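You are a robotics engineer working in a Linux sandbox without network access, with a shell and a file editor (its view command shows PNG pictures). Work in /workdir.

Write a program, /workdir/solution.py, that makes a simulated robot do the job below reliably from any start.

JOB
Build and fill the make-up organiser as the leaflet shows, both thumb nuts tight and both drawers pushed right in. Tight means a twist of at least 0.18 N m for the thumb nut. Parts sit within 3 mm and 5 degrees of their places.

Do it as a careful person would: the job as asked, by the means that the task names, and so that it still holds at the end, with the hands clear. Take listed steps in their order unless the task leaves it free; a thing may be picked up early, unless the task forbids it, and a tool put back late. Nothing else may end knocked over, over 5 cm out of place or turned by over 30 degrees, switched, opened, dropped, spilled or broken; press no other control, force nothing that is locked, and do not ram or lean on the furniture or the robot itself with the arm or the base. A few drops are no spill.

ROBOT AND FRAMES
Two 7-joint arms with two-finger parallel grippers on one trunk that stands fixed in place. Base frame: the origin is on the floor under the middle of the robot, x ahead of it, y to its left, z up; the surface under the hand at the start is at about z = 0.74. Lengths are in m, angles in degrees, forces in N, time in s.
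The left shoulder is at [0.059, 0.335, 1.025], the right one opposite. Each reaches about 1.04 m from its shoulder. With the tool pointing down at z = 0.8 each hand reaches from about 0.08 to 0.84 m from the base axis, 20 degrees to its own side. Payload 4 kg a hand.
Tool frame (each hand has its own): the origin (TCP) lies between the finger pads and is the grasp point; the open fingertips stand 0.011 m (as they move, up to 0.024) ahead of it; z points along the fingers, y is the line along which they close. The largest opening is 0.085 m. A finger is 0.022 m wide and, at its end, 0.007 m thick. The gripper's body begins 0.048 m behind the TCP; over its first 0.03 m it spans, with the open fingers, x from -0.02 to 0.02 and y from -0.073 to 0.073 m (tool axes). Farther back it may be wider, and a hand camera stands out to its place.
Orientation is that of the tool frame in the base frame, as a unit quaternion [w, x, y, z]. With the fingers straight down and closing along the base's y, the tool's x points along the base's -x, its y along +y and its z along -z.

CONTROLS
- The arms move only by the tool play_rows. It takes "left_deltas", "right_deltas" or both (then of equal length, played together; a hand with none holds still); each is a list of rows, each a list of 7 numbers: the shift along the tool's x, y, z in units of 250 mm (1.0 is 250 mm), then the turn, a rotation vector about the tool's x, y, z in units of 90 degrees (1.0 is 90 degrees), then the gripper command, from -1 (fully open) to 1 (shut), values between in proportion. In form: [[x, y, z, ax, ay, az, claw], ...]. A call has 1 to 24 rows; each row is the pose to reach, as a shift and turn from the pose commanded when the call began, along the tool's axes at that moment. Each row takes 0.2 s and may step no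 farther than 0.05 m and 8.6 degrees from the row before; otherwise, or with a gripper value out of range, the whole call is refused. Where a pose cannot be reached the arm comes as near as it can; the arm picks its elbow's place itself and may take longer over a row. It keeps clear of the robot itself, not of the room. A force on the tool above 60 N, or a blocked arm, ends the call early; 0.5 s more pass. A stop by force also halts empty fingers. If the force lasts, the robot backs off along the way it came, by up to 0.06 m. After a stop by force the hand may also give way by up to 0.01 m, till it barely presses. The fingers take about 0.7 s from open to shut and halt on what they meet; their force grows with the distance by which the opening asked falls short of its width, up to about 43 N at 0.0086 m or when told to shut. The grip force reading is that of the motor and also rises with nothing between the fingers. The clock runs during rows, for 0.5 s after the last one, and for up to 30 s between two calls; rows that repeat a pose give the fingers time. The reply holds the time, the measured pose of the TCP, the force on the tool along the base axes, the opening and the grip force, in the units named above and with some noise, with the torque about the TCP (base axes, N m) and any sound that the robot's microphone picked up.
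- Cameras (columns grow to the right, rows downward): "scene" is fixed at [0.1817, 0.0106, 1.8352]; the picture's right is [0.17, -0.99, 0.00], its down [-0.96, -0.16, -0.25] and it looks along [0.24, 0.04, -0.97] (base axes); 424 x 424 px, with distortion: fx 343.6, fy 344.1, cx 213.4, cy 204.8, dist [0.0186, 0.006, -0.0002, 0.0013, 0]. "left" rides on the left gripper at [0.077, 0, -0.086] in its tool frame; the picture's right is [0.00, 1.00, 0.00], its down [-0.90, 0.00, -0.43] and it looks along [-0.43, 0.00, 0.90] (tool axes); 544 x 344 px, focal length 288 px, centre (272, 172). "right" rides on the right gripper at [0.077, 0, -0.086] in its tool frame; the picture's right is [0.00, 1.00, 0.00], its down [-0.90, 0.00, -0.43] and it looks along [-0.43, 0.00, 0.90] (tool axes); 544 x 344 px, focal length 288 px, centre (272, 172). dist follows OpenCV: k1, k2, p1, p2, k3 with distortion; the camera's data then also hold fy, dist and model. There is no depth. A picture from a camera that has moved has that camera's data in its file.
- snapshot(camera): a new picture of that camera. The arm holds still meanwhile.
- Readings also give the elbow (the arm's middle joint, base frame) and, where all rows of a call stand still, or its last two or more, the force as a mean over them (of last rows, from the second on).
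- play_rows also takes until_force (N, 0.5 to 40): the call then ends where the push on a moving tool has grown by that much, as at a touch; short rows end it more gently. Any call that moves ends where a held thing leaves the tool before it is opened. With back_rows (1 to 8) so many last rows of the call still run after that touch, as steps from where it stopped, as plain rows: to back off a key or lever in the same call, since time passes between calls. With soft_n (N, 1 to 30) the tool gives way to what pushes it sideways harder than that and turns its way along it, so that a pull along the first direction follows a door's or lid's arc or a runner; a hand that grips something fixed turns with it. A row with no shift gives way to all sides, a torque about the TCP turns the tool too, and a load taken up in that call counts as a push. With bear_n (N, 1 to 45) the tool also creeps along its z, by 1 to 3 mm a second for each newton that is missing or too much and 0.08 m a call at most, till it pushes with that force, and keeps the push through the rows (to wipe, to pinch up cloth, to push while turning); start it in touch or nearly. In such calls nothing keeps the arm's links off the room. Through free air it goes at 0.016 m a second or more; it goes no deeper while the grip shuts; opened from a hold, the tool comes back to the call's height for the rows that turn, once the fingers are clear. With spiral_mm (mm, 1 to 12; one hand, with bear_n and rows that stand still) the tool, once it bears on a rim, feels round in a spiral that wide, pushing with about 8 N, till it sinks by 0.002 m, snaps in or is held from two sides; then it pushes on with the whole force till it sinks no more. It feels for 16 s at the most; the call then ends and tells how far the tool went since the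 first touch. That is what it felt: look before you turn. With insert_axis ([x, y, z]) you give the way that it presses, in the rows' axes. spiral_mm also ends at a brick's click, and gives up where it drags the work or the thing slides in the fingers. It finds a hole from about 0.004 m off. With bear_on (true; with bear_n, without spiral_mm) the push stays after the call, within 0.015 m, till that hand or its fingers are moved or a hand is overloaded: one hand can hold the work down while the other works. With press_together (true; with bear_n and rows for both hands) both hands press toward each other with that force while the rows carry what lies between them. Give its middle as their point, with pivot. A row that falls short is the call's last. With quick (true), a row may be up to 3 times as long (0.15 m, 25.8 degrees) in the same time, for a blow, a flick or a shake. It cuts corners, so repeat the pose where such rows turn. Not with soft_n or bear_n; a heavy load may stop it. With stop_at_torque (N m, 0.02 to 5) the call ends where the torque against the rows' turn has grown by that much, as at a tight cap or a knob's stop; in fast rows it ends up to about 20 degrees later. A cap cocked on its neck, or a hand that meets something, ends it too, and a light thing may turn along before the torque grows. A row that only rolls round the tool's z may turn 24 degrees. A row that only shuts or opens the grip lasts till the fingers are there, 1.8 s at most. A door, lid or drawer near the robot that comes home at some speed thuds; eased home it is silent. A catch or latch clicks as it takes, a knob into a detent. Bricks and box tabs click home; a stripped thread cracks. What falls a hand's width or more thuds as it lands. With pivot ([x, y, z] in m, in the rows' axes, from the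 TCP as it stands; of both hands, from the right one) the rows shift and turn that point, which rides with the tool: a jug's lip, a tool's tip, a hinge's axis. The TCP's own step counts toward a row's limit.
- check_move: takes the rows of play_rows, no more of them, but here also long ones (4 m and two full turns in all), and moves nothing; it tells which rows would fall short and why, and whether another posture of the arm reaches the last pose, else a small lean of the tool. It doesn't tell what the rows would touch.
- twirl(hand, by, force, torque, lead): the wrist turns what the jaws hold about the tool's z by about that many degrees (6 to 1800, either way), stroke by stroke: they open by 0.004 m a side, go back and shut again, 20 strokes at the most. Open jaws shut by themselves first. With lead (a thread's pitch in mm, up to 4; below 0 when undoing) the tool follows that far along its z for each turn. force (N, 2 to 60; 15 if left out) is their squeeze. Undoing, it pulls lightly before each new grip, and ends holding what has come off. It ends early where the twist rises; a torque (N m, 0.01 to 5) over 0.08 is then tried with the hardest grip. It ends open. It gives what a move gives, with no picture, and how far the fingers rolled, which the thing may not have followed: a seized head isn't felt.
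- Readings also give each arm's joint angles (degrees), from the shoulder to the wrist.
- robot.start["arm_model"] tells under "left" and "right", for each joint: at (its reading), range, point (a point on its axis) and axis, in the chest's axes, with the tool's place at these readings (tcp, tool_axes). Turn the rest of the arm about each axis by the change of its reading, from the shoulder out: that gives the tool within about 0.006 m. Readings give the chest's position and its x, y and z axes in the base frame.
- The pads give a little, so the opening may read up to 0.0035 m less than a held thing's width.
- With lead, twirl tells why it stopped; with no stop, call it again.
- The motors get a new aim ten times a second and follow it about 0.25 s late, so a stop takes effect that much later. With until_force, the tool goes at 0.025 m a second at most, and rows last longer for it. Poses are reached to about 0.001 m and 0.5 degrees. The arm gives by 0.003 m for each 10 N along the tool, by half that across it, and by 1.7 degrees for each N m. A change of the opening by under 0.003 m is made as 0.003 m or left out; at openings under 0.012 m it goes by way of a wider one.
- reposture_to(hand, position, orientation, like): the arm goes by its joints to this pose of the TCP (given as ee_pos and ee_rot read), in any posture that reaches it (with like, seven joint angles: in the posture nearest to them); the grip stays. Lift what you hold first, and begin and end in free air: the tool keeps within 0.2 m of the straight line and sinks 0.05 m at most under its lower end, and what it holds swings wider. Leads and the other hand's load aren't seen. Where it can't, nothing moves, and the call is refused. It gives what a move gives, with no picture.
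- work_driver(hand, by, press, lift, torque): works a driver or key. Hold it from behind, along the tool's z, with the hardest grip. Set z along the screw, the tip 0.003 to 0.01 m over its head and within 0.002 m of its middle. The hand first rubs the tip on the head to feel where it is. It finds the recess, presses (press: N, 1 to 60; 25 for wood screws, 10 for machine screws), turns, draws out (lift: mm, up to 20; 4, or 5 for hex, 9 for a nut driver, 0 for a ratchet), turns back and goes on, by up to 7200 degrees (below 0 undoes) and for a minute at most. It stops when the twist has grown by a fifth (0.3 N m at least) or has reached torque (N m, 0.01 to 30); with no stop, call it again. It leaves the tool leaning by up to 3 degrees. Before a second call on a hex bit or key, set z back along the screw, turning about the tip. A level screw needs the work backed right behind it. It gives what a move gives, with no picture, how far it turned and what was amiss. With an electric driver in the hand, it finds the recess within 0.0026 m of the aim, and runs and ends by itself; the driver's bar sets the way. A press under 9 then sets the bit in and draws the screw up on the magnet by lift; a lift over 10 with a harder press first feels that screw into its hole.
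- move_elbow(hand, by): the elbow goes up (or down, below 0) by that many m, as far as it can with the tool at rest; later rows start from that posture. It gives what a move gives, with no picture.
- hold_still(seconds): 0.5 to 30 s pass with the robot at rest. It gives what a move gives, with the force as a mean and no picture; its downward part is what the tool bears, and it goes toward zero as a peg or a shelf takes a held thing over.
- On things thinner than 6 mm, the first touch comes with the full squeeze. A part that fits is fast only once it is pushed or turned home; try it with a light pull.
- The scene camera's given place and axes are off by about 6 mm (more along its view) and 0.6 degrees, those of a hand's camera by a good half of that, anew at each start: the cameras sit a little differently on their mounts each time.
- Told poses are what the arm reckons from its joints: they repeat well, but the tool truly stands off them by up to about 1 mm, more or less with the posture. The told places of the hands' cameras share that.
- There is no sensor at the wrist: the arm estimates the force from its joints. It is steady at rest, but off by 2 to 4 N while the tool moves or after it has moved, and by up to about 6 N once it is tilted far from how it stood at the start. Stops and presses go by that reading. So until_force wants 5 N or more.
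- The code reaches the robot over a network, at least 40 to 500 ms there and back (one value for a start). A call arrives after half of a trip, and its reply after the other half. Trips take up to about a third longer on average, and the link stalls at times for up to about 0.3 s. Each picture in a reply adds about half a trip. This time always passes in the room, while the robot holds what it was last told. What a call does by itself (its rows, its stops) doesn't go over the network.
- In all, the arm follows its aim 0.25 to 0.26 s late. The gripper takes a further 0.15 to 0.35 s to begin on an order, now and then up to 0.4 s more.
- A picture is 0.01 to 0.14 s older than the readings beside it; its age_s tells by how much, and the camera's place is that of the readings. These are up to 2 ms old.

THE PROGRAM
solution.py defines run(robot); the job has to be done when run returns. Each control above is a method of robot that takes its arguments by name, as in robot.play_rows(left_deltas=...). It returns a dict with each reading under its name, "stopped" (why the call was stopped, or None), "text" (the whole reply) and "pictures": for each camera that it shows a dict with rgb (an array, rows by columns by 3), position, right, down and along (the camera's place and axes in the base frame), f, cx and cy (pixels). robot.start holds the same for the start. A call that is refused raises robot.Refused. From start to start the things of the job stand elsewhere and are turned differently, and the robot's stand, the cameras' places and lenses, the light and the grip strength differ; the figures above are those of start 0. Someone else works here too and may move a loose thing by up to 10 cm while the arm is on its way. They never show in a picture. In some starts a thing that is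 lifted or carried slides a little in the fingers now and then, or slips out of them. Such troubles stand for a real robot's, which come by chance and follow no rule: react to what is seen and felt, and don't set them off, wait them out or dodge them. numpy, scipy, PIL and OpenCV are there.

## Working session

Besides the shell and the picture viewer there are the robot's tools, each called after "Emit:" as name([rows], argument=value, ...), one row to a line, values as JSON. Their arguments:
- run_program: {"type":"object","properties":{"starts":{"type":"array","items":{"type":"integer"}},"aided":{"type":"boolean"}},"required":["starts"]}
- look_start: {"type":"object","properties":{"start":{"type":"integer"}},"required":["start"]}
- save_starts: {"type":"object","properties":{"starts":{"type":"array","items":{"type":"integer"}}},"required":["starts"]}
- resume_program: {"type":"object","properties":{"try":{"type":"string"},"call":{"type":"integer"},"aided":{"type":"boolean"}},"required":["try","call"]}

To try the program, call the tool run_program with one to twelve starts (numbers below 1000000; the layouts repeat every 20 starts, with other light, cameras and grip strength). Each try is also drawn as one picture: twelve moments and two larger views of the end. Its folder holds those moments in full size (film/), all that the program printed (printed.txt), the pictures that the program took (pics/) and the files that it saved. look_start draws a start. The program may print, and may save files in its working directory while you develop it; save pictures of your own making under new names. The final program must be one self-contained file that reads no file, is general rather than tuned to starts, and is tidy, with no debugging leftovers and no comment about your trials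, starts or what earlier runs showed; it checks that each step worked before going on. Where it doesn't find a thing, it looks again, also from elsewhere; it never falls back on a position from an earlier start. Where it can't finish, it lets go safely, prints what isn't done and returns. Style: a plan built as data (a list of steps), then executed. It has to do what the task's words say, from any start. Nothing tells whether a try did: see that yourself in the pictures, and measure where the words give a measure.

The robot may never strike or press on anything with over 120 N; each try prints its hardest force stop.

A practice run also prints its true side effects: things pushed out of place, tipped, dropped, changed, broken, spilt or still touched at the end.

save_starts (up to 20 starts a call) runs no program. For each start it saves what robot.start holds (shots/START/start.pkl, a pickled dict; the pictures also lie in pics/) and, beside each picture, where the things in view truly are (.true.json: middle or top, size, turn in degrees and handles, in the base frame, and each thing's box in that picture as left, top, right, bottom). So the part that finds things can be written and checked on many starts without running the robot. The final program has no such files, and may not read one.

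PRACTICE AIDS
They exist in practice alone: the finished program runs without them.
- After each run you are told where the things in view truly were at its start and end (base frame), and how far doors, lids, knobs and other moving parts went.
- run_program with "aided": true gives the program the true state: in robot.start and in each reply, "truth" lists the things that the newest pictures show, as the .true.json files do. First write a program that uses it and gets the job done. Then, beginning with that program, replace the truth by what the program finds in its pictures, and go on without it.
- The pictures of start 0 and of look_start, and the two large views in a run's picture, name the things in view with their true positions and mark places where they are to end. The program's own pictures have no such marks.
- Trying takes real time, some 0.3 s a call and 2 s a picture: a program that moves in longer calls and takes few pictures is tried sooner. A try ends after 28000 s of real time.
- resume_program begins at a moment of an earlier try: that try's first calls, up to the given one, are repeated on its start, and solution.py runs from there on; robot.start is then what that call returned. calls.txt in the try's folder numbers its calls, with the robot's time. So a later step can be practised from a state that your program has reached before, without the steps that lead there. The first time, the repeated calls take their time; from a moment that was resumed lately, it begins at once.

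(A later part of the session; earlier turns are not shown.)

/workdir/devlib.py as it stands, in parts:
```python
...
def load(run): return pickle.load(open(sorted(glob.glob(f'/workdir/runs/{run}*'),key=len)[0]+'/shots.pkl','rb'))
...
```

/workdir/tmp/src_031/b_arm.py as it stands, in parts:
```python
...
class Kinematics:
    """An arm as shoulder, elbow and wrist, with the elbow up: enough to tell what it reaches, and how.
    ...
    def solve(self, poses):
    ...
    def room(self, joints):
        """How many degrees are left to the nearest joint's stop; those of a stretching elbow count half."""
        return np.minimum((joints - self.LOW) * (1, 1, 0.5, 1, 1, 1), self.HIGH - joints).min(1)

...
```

```bash
cd /workdir && cat > t80.py <<'E'
from devlib import *
st=pickle.load(open('runs/031_start82/states.pkl','rb'))
print(sorted(st))
s=st[583]; K=Kinematics(s['model'],'left')
off,aim,claw=s['arms']['left']
print(aim); j=K.solve(aim[None]); print(j,K.room(j),K.upper,K.fore,K.hand,K.shoulder)
m=s['model']['arm_model']['left']
for k in m: print(k,np.array(m[k]))
E
python t80.py; sed -n 60,120p dry.py
```

```text
[77, 89, 90, 125, 137, 140, 151, 167, 170, 181, 198, 201, 212, 229, 232, 246, 267, 270, 281, 301, 304, 318, 352, 355, 389, 404, 426, 439, 456, 477, 490, 514, 525, 539, 565, 583, 584, 585, 586, 587, 588]
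[[-0.172 -0.866  0.469  0.381]
 [-0.32   0.499  0.805  0.463]
 [-0.932 -0.012 -0.363  0.817]
 [ 0.     0.     0.     1.   ]]
[[-33.458  66.979 147.303  99.823  70.75  -37.305]] [-9.303] 0.42077507055432833 0.3143767485040839 0.30950029079146274 [0.06  0.33  1.025]
at [ 14.81  24.56 -26.83  80.47  11.04  77.58 138.12]
range [[-175.  175.]
 [-126.  126.]
 [-175.  175.]
 [   2.  145.]
 [-175.  175.]
 [-117.  117.]
 [-175.  175.]]
point [[ 0.06   0.33  -0.128]
 [ 0.061  0.335  0.   ]
 [ 0.148  0.319  0.191]
 [ 0.228  0.292  0.384]
 [ 0.376  0.151  0.34 ]
 [ 0.452  0.082  0.317]
 [ 0.452  0.082  0.15 ]]
axis [[ 0.     0.    -1.   ]
 [ 0.256  0.967  0.   ]
 [ 0.402 -0.106  0.909]
 [ 0.625  0.758 -0.188]
 [ 0.727 -0.652 -0.215]
 [ 0.668  0.744 -0.001]
 [-0.001 -0.    -1.   ]]
slides [False False False False False False False]
tcp [0.452 0.082 0.008]
tool_axes [[-1.     0.001  0.001]
 [ 0.001  1.    -0.   ]
 [-0.001 -0.    -1.   ]]
spy(Job,'release',lambda old,self,hand,*a:(old(self,hand,*a),self.rig.robot.width.update({hand:0}))[0]); spy(Job,'grasp',_grasp); spy(Job,'watch',_watch)
spy(Job,'hand_over',lambda old,self,*a:(note('(over)'),old(self,*a))[1]); spy(Job,'set_down',lambda old,self,*a:(note('(down)'),old(self,*a))[1])
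if os.path.exists('/workdir/dry_patch.py') if (os:=__import__('os')) else 0: exec(open('/workdir/dry_patch.py').read())
MODEL=pickle.load(open('/workdir/shots/0/start.pkl','rb')); MODEL={k:MODEL[k] for k in ('arm_model','chest position')}
def from_state(run,call):
    st=pickle.load(open(sorted(glob.glob(f'/workdir/runs/{run}*'),key=len)[0]+'/states.pkl','rb'))[int(call)]
    job=Job(Fake(st['model'],{h:shift(*o)@aim for h,(o,aim,c) in st['arms'].items()}))
    job.things+=[Thing(k,p,c) for k,c,p,h in st['things']]
    for t,(k,c,p,h) in zip(job.things,st['things']): t.holder=job.things[h] if isinstance(h,int) else h
    job.base=job.things[0]; job.planner.level=job.base.pose[2,3]-.016; e=st['extra']; job.holds={h:Hold(Grip(*g),p) for h,(g,p,s) in e['holds'].items()} if 'doubted' in e else {}; job.planner.area=e['area']; job.seated={k:Fitting(job,'left',p,job.things[i],inv(at(*p.seat))@job.things[i].pose) for k,i in e['seated'].items() for p in PLAN if p.name==k}; job.origins={t:t.placed(job.rig.tools()) for t in job.things}
    for h in HANDS:
        if job.load(h): job.rig.robot.width[h]=job.rig.robot.gap[h]=job.holds[h].grip.width*MM; job.arms[h].claw=1
    job.rig.call('hold_still'); return job
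def from_layout(n):
    job=Job(Fake(MODEL,{h:overhead(.42,.58*(1 if h=='left' else -1)) for h in HANDS})); rack=None
    for k,c,p in pickle.load(open(f'/workdir/tmp/world{n}.pkl','rb')):
        if k not in('wall','mirror','divider'): d=TABLE+rests_of(k)[0][2,3]-p[2,3]
        p=shift(z=d)@p; t=Thing(k,p,c); job.things.append(t)
        if 'rack' in k: rack=t
        if k in('wall','mirror','divider'): t.holder,t.pose=rack,inv(rack.pose)@p
        if k=='deck': job.things.append(Thing('deck rest',p@shift(z=-.011)))
    job.base=job.things[0]; job.planner.level=job.base.pose[2,3]-.016; job.planner.area=cv2.convexHull(np.array([t.placed()[:2,3] for t in job.things],np.float32)); return job
if __name__=='__main__':
    for a in sys.argv[1:]:
        if a[0]=='-': continue
        job=from_state(*a.split(':')) if ':' in a else from_layout(int(a)); OUT.clear(); t0=time.time()
        for step in PLAN:
            if step.name in job.seated: continue
            try: job.carry_out([step])
            except Trouble as e:
                note('!!%s'%(step.name))
                if VERB: traceback.print_exc()
                t=next((t for t in job.things if t.holder in HANDS),None) or next(t for t in job.things if t.kind==step.kind and t.holder is not job.base and step.colour in (None,t.colour))
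                t.holder,t.pose=job.base,at(*step.seat); job.seated[step.name]=Fitting(job,'left',step,t,np.eye(4))
                for h in HANDS: job.rig.robot.tools[h]=job.arms[h].aim=overhead(.42,.58*(1 if h=='left' else -1))
                job.rig.call('hold_still')
        print(a,' '.join(OUT),'%.0fs/%.0fs'%(time.time()-t0,job.rig.robot.rows*.2),flush=True)
```

```bash
cd /workdir && cat ed.py; cat lg.sh; N=40 W=200 ./lg.sh 031_start83 'checkpoint drawer' | head -70
```

```text
def sub(f,a,b):
    f='/workdir/src/'+f if not f.startswith('/') else f
    s=open(f).read(); assert s.count(a)==1,(f,s.count(a),a); open(f,'w').write(s.replace(a,b,1))
#!/bin/bash
# lg.sh RUN [from-pattern]
if [ -d runs/$1 ]; then d=runs/$1; else d=$(ls -d runs/$1* | head -1); fi
cat $d/log.txt | sed -n "/${2:-.}/,\$p" | grep -v 'note play_rows .*force on the tool changed' | grep -v 'note move_elbow' | sed -e 's/  */ /g' -e 's/\[ /[/g' | cut -c1-${W:-230} | head -${N:-60}
415| == checkpoint drawer 1 clock 1046.3 real 792
420| refit drawer 0.75 [0.14 -0.17 -0.04 -0. 0. -0.03]
424| refit drawer 0.85 [-0.12 -0.38 -0.22 0.03 -0.01 -0.06]
425| grasp left drawer err [-0.34 0.49 0.21 -0.06 -0.08 -0.07] gap 0.0081 15 [0. -42. 36.27 127.28 127.28 0. ]
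427| doubt drawer green
427| !! trouble the fingers didn't close on the drawer
427| == checkpoint trouble clock 1066.1 real 799
439| below 0.83 [1.8 0.67 -0.62 0.01 0.02 0.04]
446| below 0.87 [-1.68 -0.48 1.1 -0.01 0.01 0.13]
449| way up drawer 6 [3.7 -4.7]
449| examined True [576.76 487.67 740.96 -0.43 -0.01 32.89]
449| refind drawer [576.76 487.67 740.96 -0.43 -0.01 32.89] moved [-0.09 0.21 1.22 -0.43 0.12 0.2 ]
454| refit drawer 0.89 [-0.65 -0.54 -0.03 0. 0. -0.12]
458| refit drawer 0.86 [0.08 0.01 -0.01 0.03 0. 0.49]
459| grasp left drawer err [-0.38 0.68 0.19 -0.02 -0.08 -0.37] gap 0.0148 15 [0. -42. 36.27 127.28 127.28 0. ]
463| measure drawer 1 0.84 held [-0.66 -0.15 1.9 -0.09 1.02 0.18] 0.0148
463| == checkpoint held drawer 1 clock 1127.6 real 827
469| base 0.92 [-0.87 -0.01 0.16 0.02 0.01 0.05]
469| measure drawer 2 0.84 held [-0.47 -0.14 0.59 -0.01 0.98 0. ] 0.0148
470| advance [0. -69. 25.] [0.36 -68.95 25.13 -0.02 0.01 -0.05] [2.6, -0.3, 0.1]
473| base 0.93 [0.37 -0.26 0.16 0.02 0. -0.07]
473| no slide 0.8 0.83 [-0.01 -0.02 0.1 -0.01 -0.01 0.01]
473| measure drawer 2 0.8 held [-0.44 -0.08 0.44 0.05 1.03 -0.08] 0.0148
474| advance [0. -69. 0.6] [-0.04 -69.09 0.8 -0.01 0.07 0.1 ] [0.5, 0.2, 1.4]
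477| base 0.92 [0.08 0.11 0.04 0.06 0.01 0.01]
477| measure drawer 2 0.86 held [-0.44 -0.15 0.72 -0.04 1.25 -0.07] 0.0148
478| advance [0. -59. 0.6] [-0.75 -58.82 1.3 0.11 -0.03 0.07] [0.5, -0.5, -0.2]
481| base 0.93 [-0.18 0. 0.01 0. 0. -0.12]
481| measure drawer 2 0.84 held [-0.16 -0.19 0.54 -0.1 0.75 0. ] 0.0148
482| advance [0. -41.5 0.6] [-0.19 -41.35 1.05 -0.04 -0.28 0.13] [0.3, -1.1, -1.1]
485| base 0.93 [-0.22 0.38 0.13 -0.01 0.02 0.11]
485| measure drawer 2 0.83 held [-0.09 -0.15 0.59 -0. 1.14 -0.13] 0.0148
487| == checkpoint let go drawer 1 clock 1160.5 real 852
489| push left [-0. -54.8 37.02 127.28 127.28 -0. ] [0.1 -41.41 1.06 0.37 -0.23 0.04]
490| pushed [-0.39 1.25 0.22 -0.34 0.06 0.02] [-3.2, 0.7, 0.7]
495| base 0.94 [0.3 -0.31 0.23 -0.01 -0.02 -0.22]
498| base 0.94 [-0.03 0.09 0.01 -0. -0. -0.01]
498| inspect drawer 1 0.27 0.35 [-0.98 -7.08 -3.52 -0.25 -0.31 -0.82]
498| == checkpoint drawer 2 clock 1174.9 real 861
503| way up drawer 1 [0.9 -0.9]
```

```bash
cd /workdir && grep -n "trouble" runs/031_start79/log.txt; sed -n '20,110p' runs/031_start79/log.txt | cut -c1-190
```

```text
123:217| !! trouble wall 1 doesn't stand as it was put
124:217| == checkpoint trouble clock 399.0 real 344
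158:296| !! trouble wall 2 doesn't stand as it was put
159:296| == checkpoint trouble clock 548.7 real 461
328:585| !! trouble the fingers met something on their way to the drawer
329:585| == checkpoint trouble clock 1405.6 real 1027
74| mounts [array([-0.36,  0.16,  5.06,  0.23,  0.07,  0.11]), array([-2.28, -0.69,  0.27,  0.12,  0.19, -0.22])]
74|    base pine [ 613.03  146.1   755.97   -0.01   -0.02 -101.73]
74|    deck cherry [416.91 101.04 751.01   0.01  -0.    85.81]
74|    deck rest None [416.17 101.15 740.02   0.    -0.    85.79]
74|    leaflet white [776.47 161.46 740.03 -21.85  22.13 -88.73]
74|    panel rack oak [ 536.56 -133.15  739.99   -0.      0.01  176.89]
74|    mirror pink [ 535.37 -155.12  747.99   -0.      0.01  176.89]
74|    divider pink [ 537.75 -111.19  747.99   -0.      0.01  176.89]
74|    wall rack oak [634.42 443.21 740.     0.    -0.   -69.13]
74|    wall white [614.31 502.96 755.     0.    -0.   -69.13]
74|    wall white [629.28 463.72 755.     0.    -0.   -69.13]
74|    wall white [644.24 424.47 755.     0.    -0.   -69.13]
74|    wall white [659.21 385.23 755.     0.    -0.   -69.13]
74|    cup purple [ 688.27 -264.03  740.02    0.     -0.   -118.42]
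74|    cup purple [ 653.39 -362.37  740.01    0.     -0.   -139.05]
74|    drawer green [415.88 365.08 740.03  -0.     0.    -9.74]
74|    drawer green [512.48 503.11 739.98  -0.    -0.   -87.95]
74|    lipstick red [ 559.26 -274.59  740.      0.     -0.   -155.39]
74|    lipstick orange [ 434.01 -218.71  740.      0.     -0.   -151.21]
74|    nut gold [ 420.15 -402.5   740.     -0.      0.     55.37]
74|    nut gold [ 361.28 -157.2   740.      0.      0.    146.84]
74|    lipstick black [ 383.99 -215.15  740.     -0.      0.    167.54]
74| == checkpoint wall 1 clock 177.4 real 209
78|    refit wall 0.91 [-0.06  0.14 -0.61  0.08 -0.41  0.3 ]
82|    refit wall 0.89 [-1.02 -0.2   0.61  0.01  0.71 -0.08]
83|    grasp left wall err [-0.27  0.24  0.06  0.66  0.05  0.22] gap 0.0047 5 [  0.    28.    68.21 127.28 127.28   0.  ]
86|    measure wall 1 0.91 held [-0.29 -0.07 -0.37  0.07  0.36 -0.02] 0.0047
86| == checkpoint held wall 1 clock 196.3 real 223
92|    base 0.99 [-1.21 -0.08 -0.18  0.03 -0.05 -0.12]
92|    slide? 0.91 0.91 [-1.09 -0.03 -0.04  0.06  0.79  0.07]
92|    measure wall 2 0.91 held [-1.21 -0.05  0.84  0.1   4.5   0.01] 0.0047
93|    advance [ 0.  0. 13.]  [-0.5  -0.04 12.11 -0.14 -0.12 -0.13] [0.6, 2.1, -1.4]
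96|    base 0.98 [-0.13  0.05 -0.11  0.01 -0.01  0.08]
96|    measure wall 2 0.91 held [-1.46 -0.04  1.13  0.02  4.34 -0.03] 0.0047
97|    note play_rows left stopped in row 5 (left hand): the force on the tool changed by as much as was asked; the commanded pose now lies on the row's line, as far along as the tool got ["
97|    advance [ 0.  0. -1.] stopped [-0.12 -0.01  0.99  0.    0.07 -0.16] [0.2, 3.1, -0.3]
99| == checkpoint let go wall 1 clock 220.1 real 238
102|    base 0.97 [ 0.09 -0.39 -0.01  0.02 -0.   -0.05]
102|    inspect wall 1 0.73 0.94 [ 0.01  1.36  2.47  0.54  0.11 -0.12]
106|    base 0.95 [ 1.64  0.05  0.38 -0.02 -0.02  0.12]
106|    inspect wall 1 0.89 0 [ 0.34  0.16  0.2   0.2  -0.54  0.16]
106| == checkpoint wall 2 clock 228.9 real 243
110|    refit wall 0.9 [-0.03 -0.   -0.42  0.07  0.29  0.04]
114|    refit wall 0.88 [-0.11  1.33  0.28 -0.02 -0.32 -0.18]
115|    grasp left wall err [ 0.96 -0.29 -0.27 -0.27  0.07 -0.02] gap 0.0047 5 [  0.    28.    68.21 127.28 127.28   0.  ]
118|    measure wall 1 0.91 held [ 0.81 -0.1  -0.55  0.02 -0.64 -0.03] 0.0047
118| == checkpoint held wall 2 clock 246.1 real 252
125|    base 0.93 [-1.29 -0.21 -0.48  0.05  0.09  0.  ]
125|    inspect wall 1 0.77 0.73 [ 0.41  0.29  1.51 -0.18  0.57 -0.12]
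128|    base 0.94 [ 0.06  0.06  0.02  0.04  0.05 -0.04]
128|    measure wall 2 0.9 held [-0.2  -0.08 -0.75  0.15  0.13  0.12] 0.0047
129|    advance [ 0.  0. 13.]  [ 0.41 -0.32 12.76 -0.16 -0.09  0.15] [0.3, 1.4, -1.4]
132|    base 0.95 [-0.   -0.14 -0.17  0.03 -0.01  0.01]
132|    measure wall 2 0.86 held [-0.01 -0.02 -1.04  0.04  0.02 -0.07] 0.0047
133|    advance [ 0.  0. -1.]  [-0.31  0.3   0.61 -0.14  0.28 -0.1 ] [0.3, 0.2, 1.8]
135| == checkpoint let go wall 2 clock 276.4 real 270
138|    base 0.94 [-0.17  0.05 -0.05  0.03  0.05 -0.  ]
138|    inspect wall 2 0.7 0.69 [-0.17  0.9   0.85  0.43 -0.15 -0.29]
138| == checkpoint wall 3 clock 277.6 real 272
141|    refit wall 0.88 [ 0.16 -0.05 -0.06  0.03 -0.14 -0.09]
145|    refit wall 0.86 [-0.14  0.97 -0.16 -0.04  0.35  0.08]
146|    grasp left wall err [ 1.13  0.21  0.18  0.56  0.02 -0.12] gap 0.0047 5 [  0.    28.    68.21 127.28 127.28   0.  ]
149|    measure wall 1 0.92 held [ 0.88 -0.13  0.2  -0.03 -0.79 -0.01] 0.0047
149| == checkpoint held wall 3 clock 292.9 real 279
155|    base 0.74 [ 0.13  0.39 -0.01 -0.04 -0.01 -0.06]
155|    inspect wall 1 0.66 0.67 [-1.01 -0.8  -0.57 -0.09  1.03 -0.2 ]
155|    inspect wall 2 0.78 0.8 [-0.63 -0.55 -1.07 -0.05 -0.16 -0.13]
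158|    base 0.74 [ 0.01 -0.    0.02 -0.02  0.01 -0.  ]
158|    measure wall 2 0.89 held [ 2.02 -0.14 -0.7   0.28  0.06  0.17] 0.0047
159|    advance [ 0.  0. 13.]  [-0.41 -0.07 12.98  0.01 -0.09 -0.04] [0.8, 2.3, -1.1]
162|    base 0.92 [-0.06 -0.2   0.11  0.02  0.11 -0.08]
162|    measure wall 2 0.86 held [ 0.26 -0.09 -0.11  0.08  0.06  0.1 ] 0.0047
163|    advance [ 0.  0. -1.]  [-0.36  0.47 -0.22  0.04  0.03  0.12] [0.4, 1.6, 0.4]
165| == checkpoint let go wall 3 clock 321.2 real 296
168|    base 0.89 [ 0.02  0.02  0.01  0.04 -0.09  0.08]
168|    inspect wall 3 0.72 0.7 [ 0.15  0.3  -0.03 -0.57 -0.26  0.22]
168| == checkpoint wall 4 clock 322.4 real 298
171|    refit wall 0.87 [ 0.24 -0.04 -0.01  0.03 -0.41 -0.43]
175|    refit wall 0.89 [-0.62 -0.1   0.11  0.06  0.55  0.09]
176|    grasp left wall err [-0.31  0.09 -0.26  0.53 -0.11 -0.1 ] gap 0.0047 5 [  0.    28.    68.21 127.28 127.28   0.  ]
179|    measure wall 1 0.94 held [ 0.05 -0.11 -0.61 -0.   -0.05  0.03] 0.0047
179| == checkpoint held wall 4 clock 337.9 real 305
185|    base 0.89 [ 0.12  0.22  0.08 -0.04  0.08  0.05]
185|    inspect wall 2 0.88 0 [-0.23  0.4  -0.05  0.11  0.29 -0.14]
185|    inspect wall 3 0.71 0.66 [ 0.42  0.24  0.96 -0.13  0.24 -0.  ]
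188|    base 0.89 [ 0.01  0.02  0.05 -0.    0.03 -0.01]
188|    measure wall 2 0.96 held [-0.33 -0.12 -0.19  0.15 -0.22  0.15] 0.0047
189|    advance [ 0.  0. 13.]  [-0.02  0.31 12.35 -0.12 -0.02  0.07] [-0.3, 1.9, -0.3]
192|    base 0.91 [-0.11  0.05  0.04 -0.01  0.01 -0.06]
192|    measure wall 2 0.94 held [-0.39 -0.16 -0.15  0.16 -0.13  0.23] 0.0047
193|    advance [ 0.  0. -1.]  [-0.43  0.05  0.12 -0.02  0.09  0.06] [-0.9, 3.4, 1.6]
```

```bash
cd /workdir && sed -n '110,200p' runs/031_start79/log.txt | sed -e 's/  */ /g' | cut -c1-150; grep -n -B6 -A3 "didn't close" runs/031_start83/log.txt | sed -e 's/  */ /g' | cut -c1-170 | tail -12; grep -E "^(42[0-7]|45[5-9]|460) " runs/031_start83/calls.log | cut -c1-200
```

```text
193| advance [ 0. 0. -1.] [-0.43 0.05 0.12 -0.02 0.09 0.06] [-0.9, 3.4, 1.6]
195| == checkpoint let go wall 4 clock 364.5 real 321
198| base 0.91 [ 0.21 0.01 -0.37 0.02 -0.08 0.03]
198| inspect wall 4 0.75 0.73 [ 0.06 0.72 0.89 0.56 -0.29 0.11]
198| == checkpoint mirror panel clock 365.7 real 323
202| refit mirror 0.58 [-0.39 -5.17 -0.04 -1.27 -0.01 0.59]
206| refit mirror 0.97 [-1.46 2.83 0.09 1.3 0.02 -0.62]
207| grasp left mirror err [ 1.05 -1.08 -0.05 -1.03 -0.17 0.28] gap 0.0051 5 [ 26.6 0. 161.07 -0. -170. -0. ]
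210| measure mirror 1 0.87 held [ 0.85 -0.11 -0.57 -0.04 0.1 -0.07] 0.0047
210| == checkpoint held mirror panel clock 385.2 real 333
215| base 0.91 [-0.27 0.15 1.03 -0.04 -0. 0.09]
215| inspect wall 1 0.56 0.85 [ 1.57 1.13 6.54 1.08 0.82 -1.14]
215| doubt wall white
217| !! trouble wall 1 doesn't stand as it was put
217| == checkpoint trouble clock 399.0 real 344
229| below 0.94 [-0.58 -0.54 -5.16 -1.17 -0.89 1.08]
235| below 0.91 [ 0.17 0.21 0.95 0.15 0.04 -0.04]
235| examined True [ 640.43 272.07 758.72 0.52 -0.37 -101.97]
235| refind wall [ 640.43 272.07 758.72 0.52 -0.37 -101.97] moved [-0.6 -0.02 -4.4 -0.74 -0.81 0.93]
241| measure mirror 1 0.89 held [ 0.74 -0.11 -0.33 0.04 -0.11 -0.07] 0.0047
243| note play_rows left stopped in row 10 (left hand): the force on the tool changed by as much as was asked; the commanded pose now lies on the row'
248| refit wall 0.93 [-1.11 0.14 0.02 0. -0.09 0.22]
252| refit wall 0.85 [-0.22 0.13 -0.11 -0. -0.02 -0.21]
253| grasp left wall err [-0.52 -0.54 0.46 -0.24 0.1 0.37] gap 0.0047 5 [ 0. 28. 68.21 127.28 127.28 0. ]
256| measure wall 1 0.92 held [-0.67 -0.06 -0.15 -0.06 -1.14 0.07] 0.0047
256| == checkpoint held wall 1 clock 474.3 real 396
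262| base 0.92 [-0.52 -0.29 -0.01 -0.03 -0.25 -0.03]
262| inspect wall 2 0.72 0.73 [ 0.36 -0.27 -0.3 -0.06 -0.34 -0.34]
262| inspect wall 3 0.68 0.67 [ 0.89 -0.27 -1.03 -0.1 -0.43 0.28]
265| base 0.9 [ 0.08 -0.06 0.01 0.02 -0.11 -0.04]
265| measure wall 2 0.86 held [-1.63 -0.03 1.21 0.01 -0.54 0.01] 0.0047
266| advance [ 0. 0. 13.] [-0.12 -0.14 12.76 -0.03 0.12 -0.21] [-0.6, 3.0, -0.3]
269| base 0.91 [ 0.06 0.22 -0.14 0.01 -0.05 0.03]
269| slide? 0.55 0.94 [ 2.86 0.01 -3.72 -0.06 2.96 0.03]
269| measure wall 2 0.94 held [-1.89 -0.02 3.14 0.03 0.03 -0.06] 0.0047
270| advance [ 0. 0. -1.] [ 0.53 0.3 0.7 0.23 -0.14 -0.14] [-1.5, 2.4, 3.1]
272| == checkpoint let go wall 1 clock 499.9 real 417
275| base 0.92 [ 0.23 -0.04 -0.01 0.04 0.12 0.01]
275| inspect wall 1 0.82 0.82 [-0.26 2.6 1.45 1.63 0.43 -0.07]
280| refit mirror 0.78 [ 1. 1.21 -0.01 0. -0.01 0.5 ]
284| refit mirror 0.83 [ 7.21 3.35 0.08 -0.03 0.03 -1.45]
285| grasp left mirror err [-7.48 3.2 -2.06 -0.29 -0.03 1.38] gap 0.0047 5 [ 26.6 0. 161.07 -0. -170. -0. ]
288| slide? 0.61 0.84 [ 5.73 -0.05 0.13 0.05 0.47 -0.04]
288| measure mirror 1 0.84 held [-1.24 -0.08 -2.48 0.04 1.22 -0.07] 0.0047
288| == checkpoint held mirror panel clock 524.7 real 433
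294| base 0.78 [ 5.64 0.08 -0.2 -0.02 -0. -0.22]
294| inspect wall 2 0.83 0.96 [-5.23 0.19 1.66 0.32 0.15 -0.15]
294| doubt wall white
296| !! trouble wall 2 doesn't stand as it was put
296| == checkpoint trouble clock 548.7 real 461
308| below 0.93 [ 1.17 1.4 -0.2 -0.06 0.26 0.05]
315| below 0.93 [ 0.73 0.19 -0.22 -0.13 -0.25 0.08]
315| examined True [ 623.42 186.49 757.38 0.2 -0.55 -102.08]
315| refind wall [ 623.42 186.49 757.38 0.2 -0.55 -102.08] moved [ 1.98 1.61 -0.25 -0.06 -0.07 0.13]
321| measure mirror 1 0.85 held [-1.16 -0.09 -2.56 0.04 1.07 -0.06] 0.0047
323| note play_rows left stopped in row 9 (left hand): the force on the tool changed by as much as was asked; the commanded pose now lies on the row's
329| refit wall 0.9 [-2.26 -0.44 0.09 -0. -0.02 0.08]
333| refit wall 0.92 [-0.22 1.03 -0.2 0. 0.01 -0.1 ]
334| grasp left wall err [ 1.25 -0.3 -0.08 -0.09 0.24 0.17] gap 0.0047 5 [ 0. 28. 68.21 127.28 127.28 0. ]
337| measure wall 1 0.87 held [ 0.31 -0.1 0.23 0.16 -1.45 0.24] 0.0047
337| == checkpoint held wall 2 clock 641.2 real 520
342| base 0.91 [-5.37 -0.38 -0.79 -0.03 0.04 0.3 ]
342| inspect wall 3 0.77 0.94 [ 0.31 -0.31 -0.33 -0.11 -0.12 -0.13]
342| inspect wall 4 0.59 0.69 [ 0.74 -0.27 -1.11 -0.02 0.35 -0.06]
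342| inspect wall 1 0.77 0.76 [-0.18 0.07 0.37 -0.07 0.36 -0.26]
345| base 0.91 [ 0.02 -0.02 -0.02 -0.02 0.01 -0.01]
345| slide? 0.9 0.91 [-0.69 0.01 -0.6 0.01 0.66 -0.01]
345| measure wall 2 0.91 held [-1.57 -0.07 1.82 0.04 -0.15 0.06] 0.0047
346| advance [ 0. 0. 13.] [ 0.41 -0.67 12.04 0.06 -0.08 -0.12] [0.3, 4.1, -2.0]
349| base 0.92 [ 0.03 -0.07 -0.03 -0.01 0.04 0.01]
349| measure wall 2 0.86 held [-1.47 -0.03 1.51 0.03 -0.14 -0.07] 0.0047
350| note play_rows left stopped in row 6 (left hand): the force on the tool changed by as much as was asked; the commanded pose now lies on the row's
350| advance [ 0. 0. -1.] stopped [-0.17 -0.1 0.28 -0.02 -0.17 0.02] [-0.3, -0.3, 0.7]
352| == checkpoint let go wall 2 clock 671.7 real 548
355| base 0.91 [-0.03 0.33 0.42 0.03 -0.01 0.03]
355| inspect wall 2 0.89 0 [-0.01 -0.17 0.07 -0. 0.02 -0.13]
359| refit mirror 0.88 [-2.25 2.26 0.01 0.03 -0.03 1.68]
363| refit mirror 0.79 [-0.14 -0.25 -0.06 0.06 -0. 0.04]
364| grasp left mirror err [ 0.66 -0.24 -0.32 -0.24 -0.08 -0.48] gap 0.0047 5 [ 26.6 0. 161.07 -0. -170. -0. ]
367| measure mirror 1 0.85 held [ 0.55 -0.07 -1.06 0. 0.14 -0.15] 0.0047
367| == checkpoint held mirror panel clock 693.2 real 558
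372| base 0.91 [-0.1 0.08 0.47 -0.02 0.08 -0.02]
372| inspect wall 3 0.79 0.85 [-0.14 0.48 0.5 -0.16 0.11 0.17]
372| inspect wall 4 0.88 0 [-0.04 0.35 -0.02 -0.04 0.09 0.18]
372| inspect wall 1 0.8 0.8 [-0.3 0.09 -0.61 -0.16 -1.71 0.42]
372| inspect wall 2 0.7 0.86 [-0.36 0.48 1.6 0.16 0.51 0.07]
375| base 0.91 [-0.09 0.03 0.21 -0.02 0.06 -0. ]
375| measure mirror 2 0.86 held [-0.2 -0.22 -1.18 0.04 0.12 0.03] 0.0047
376| advance [ 0. 0. 80.] [-0.24 0.29 80.15 0.02 0.11 0.01] [1.0, 2.6, -1.2]
379| base 0.91 [ 0.07 0.11 0.45 -0.02 -0.01 0.05]
379| measure mirror 2 0.84 held [-0.48 -0.22 -1.67 0.03 0.45 0. ] 0.0047
251-446| below 0.87 [-1.68 -0.48 1.1 -0.01 0.01 0.13]
--
282-503| way up drawer 1 [ 0.9 -0.9]
283-503| refit drawer 0.6 [ 0.39 -0.09 -0.1 -0. 0. -0.23]
284-507| way up drawer 1 [-0.8 -0.8]
285-507| refit drawer 0.61 [2.24 2.86 0.06 0.02 0. 0.27]
286-508| grasp left drawer err [ 2.56 2.51 -0.75 -0.04 -0.14 -0.13] gap 0.0081 15 [ 4.21 -42. 35.72 -119.27 -119.27 15.7 ]
287-510| doubt drawer green
288:510| !! trouble the fingers didn't close on the drawer
289-510| == checkpoint trouble clock 1196.4 real 871
290-523| below 0.85 [-2.34 -2.55 0.06 0.01 0.01 -0.3 ]
291-530| below 0.82 [ 0.12 -0.06 -0.02 0.01 0.01 0.06]
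421 1057.0 play_rows left {'left_deltas': 1, 'until_force': 20} p[602.1, 451.3, 820.3] F[0.2, 0.9, 0.7] M[-0.1, 0.18, 0.03] g0.032/0.1 q[1, 48, 26, 81, -22, 56, -93]  
422 1059.5 play_rows left {'left_deltas': 9, 'until_force': 8} p[601.4, 451.0, 776.1] F[1.5, -0.9, 0.5] M[0.16, 0.29, 0.06] g0.032/0.1 q[1, 51, 24, 83, -24, 51, -92]  
423 1060.6 hold_still None {'seconds': 0.5}  
425 1062.5 play_rows left {'left_deltas': 1} p[601.5, 451.1, 776.5] F[1.3, -0.9, 0.3] M[0.16, 0.27, 0.06] g0.0081/0.0 q[1, 51, 24, 83, -24, 51, -92]  
426 1063.7 play_rows left {'left_deltas': 1} p[601.5, 451.1, 776.5] F[1.5, -0.8, 0.3] M[0.15, 0.3, 0.07] g0.032/0.0 q[1, 51, 24, 83, -24, 51, -92]  
427 1066.1 play_rows left {'left_deltas': 5, 'until_force': 20} p[601.8, 451.5, 820.4] F[0.9, -3.4, -1.7] M[0.45, 0.16, -0.11] g0.032/0.2 q[2, 48, 26, 81, -23, 56, -93]  
455 1117.8 play_rows left {'left_deltas': 1, 'until_force': 20} p[427.8, 331.6, 819.9] F[0.5, -1.6, 0.0] M[0.33, 0.15, 0.02] g0.032/0.0 q[-3, 28, -4, 119, 3, 32, 17]  
456 1120.2 play_rows left {'left_deltas': 9, 'until_force': 8} p[428.6, 331.6, 776.5] F[1.0, 0.6, 1.0] M[-0.02, 0.3, 0.08] g0.032/0.0 q[-3, 34, -3, 121, 4, 24, 16]  
457 1121.3 hold_still None {'seconds': 0.5}  
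459 1123.8 play_rows left {'left_deltas': 1} p[428.7, 331.6, 776.7] F[1.0, 0.5, 1.0] M[-0.01, 0.28, 0.07] g0.0148/21.6 q[-3, 34, -3, 121, 4, 24, 16]  
460 1124.6 play_rows left {'left_deltas': 1} p[428.7, 331.5, 776.7] F[0.9, 0.6, 1.0] M[-0.02, 0.28, 0.08] g0.0148/21.8 q[-3, 34, -3, 121, 4, 24, 16]  
```

```bash
cd /workdir && python mv2.py 031_start83:420:drawer:1.2:80 031_start83:424:drawer:1.2:80 031_start83:503:raw 031_start83:507:raw 031_start79:293:raw 031_start79:294:raw 2>&1 | tail -3; grep -n "refind\|examined\|grasp\|way up" runs/031_start83/log.txt | sed -n '/^29[0-9]/,+8p' | cut -c1-170 | head -14; grep drawer runs/031_start83/log.txt | head -5
```

```text
    kind=f[1] if len(f)>1 else ''; z=int(f[2]) if len(f)>2 else 1; pad=int(f[3]) if len(f)>3 else 30
                                     ~~~^^^^^^
ValueError: invalid literal for int() with base 10: '1.2'
293:533|    way up drawer 6 [ 3.1 -4.5]
294:533|    examined True [ 577.19  487.98  740.84    0.06   -0.7  -147.23]
295:533|    refind drawer [ 577.19  487.98  740.84    0.06   -0.7  -147.23] moved [ -2.11  -2.73  -0.08  -0.02   0.19 179.83]
296:537|    way up drawer 1 [ 0.9 -0.9]
298:541|    way up drawer 1 [-0.1 -0.8]
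300:542|    grasp left drawer err [ 0.22 -0.15 -0.15 -0.15 -0.03 -0.57] gap 0.0143 15 [ -4.21 -42.    35.72 119.27 119.27  15.7 ]
301:546|    way up drawer 1 [ 0.8 -0.8]
305:552|    way up drawer 2 [ 0.7 -0.6]
310:556|    way up drawer 2 [ 1.2 -1.1]
47| found drawer None [0.64 0.92]
47| found drawer None [0.53 0.81]
72|    drawer green [ 467.3   316.94  740.03   -0.     -0.   -109.33]
72|    drawer green [576.64 487.99 740.    -0.     0.    32.78]
415| == checkpoint drawer 1 clock 1046.3 real 792
```

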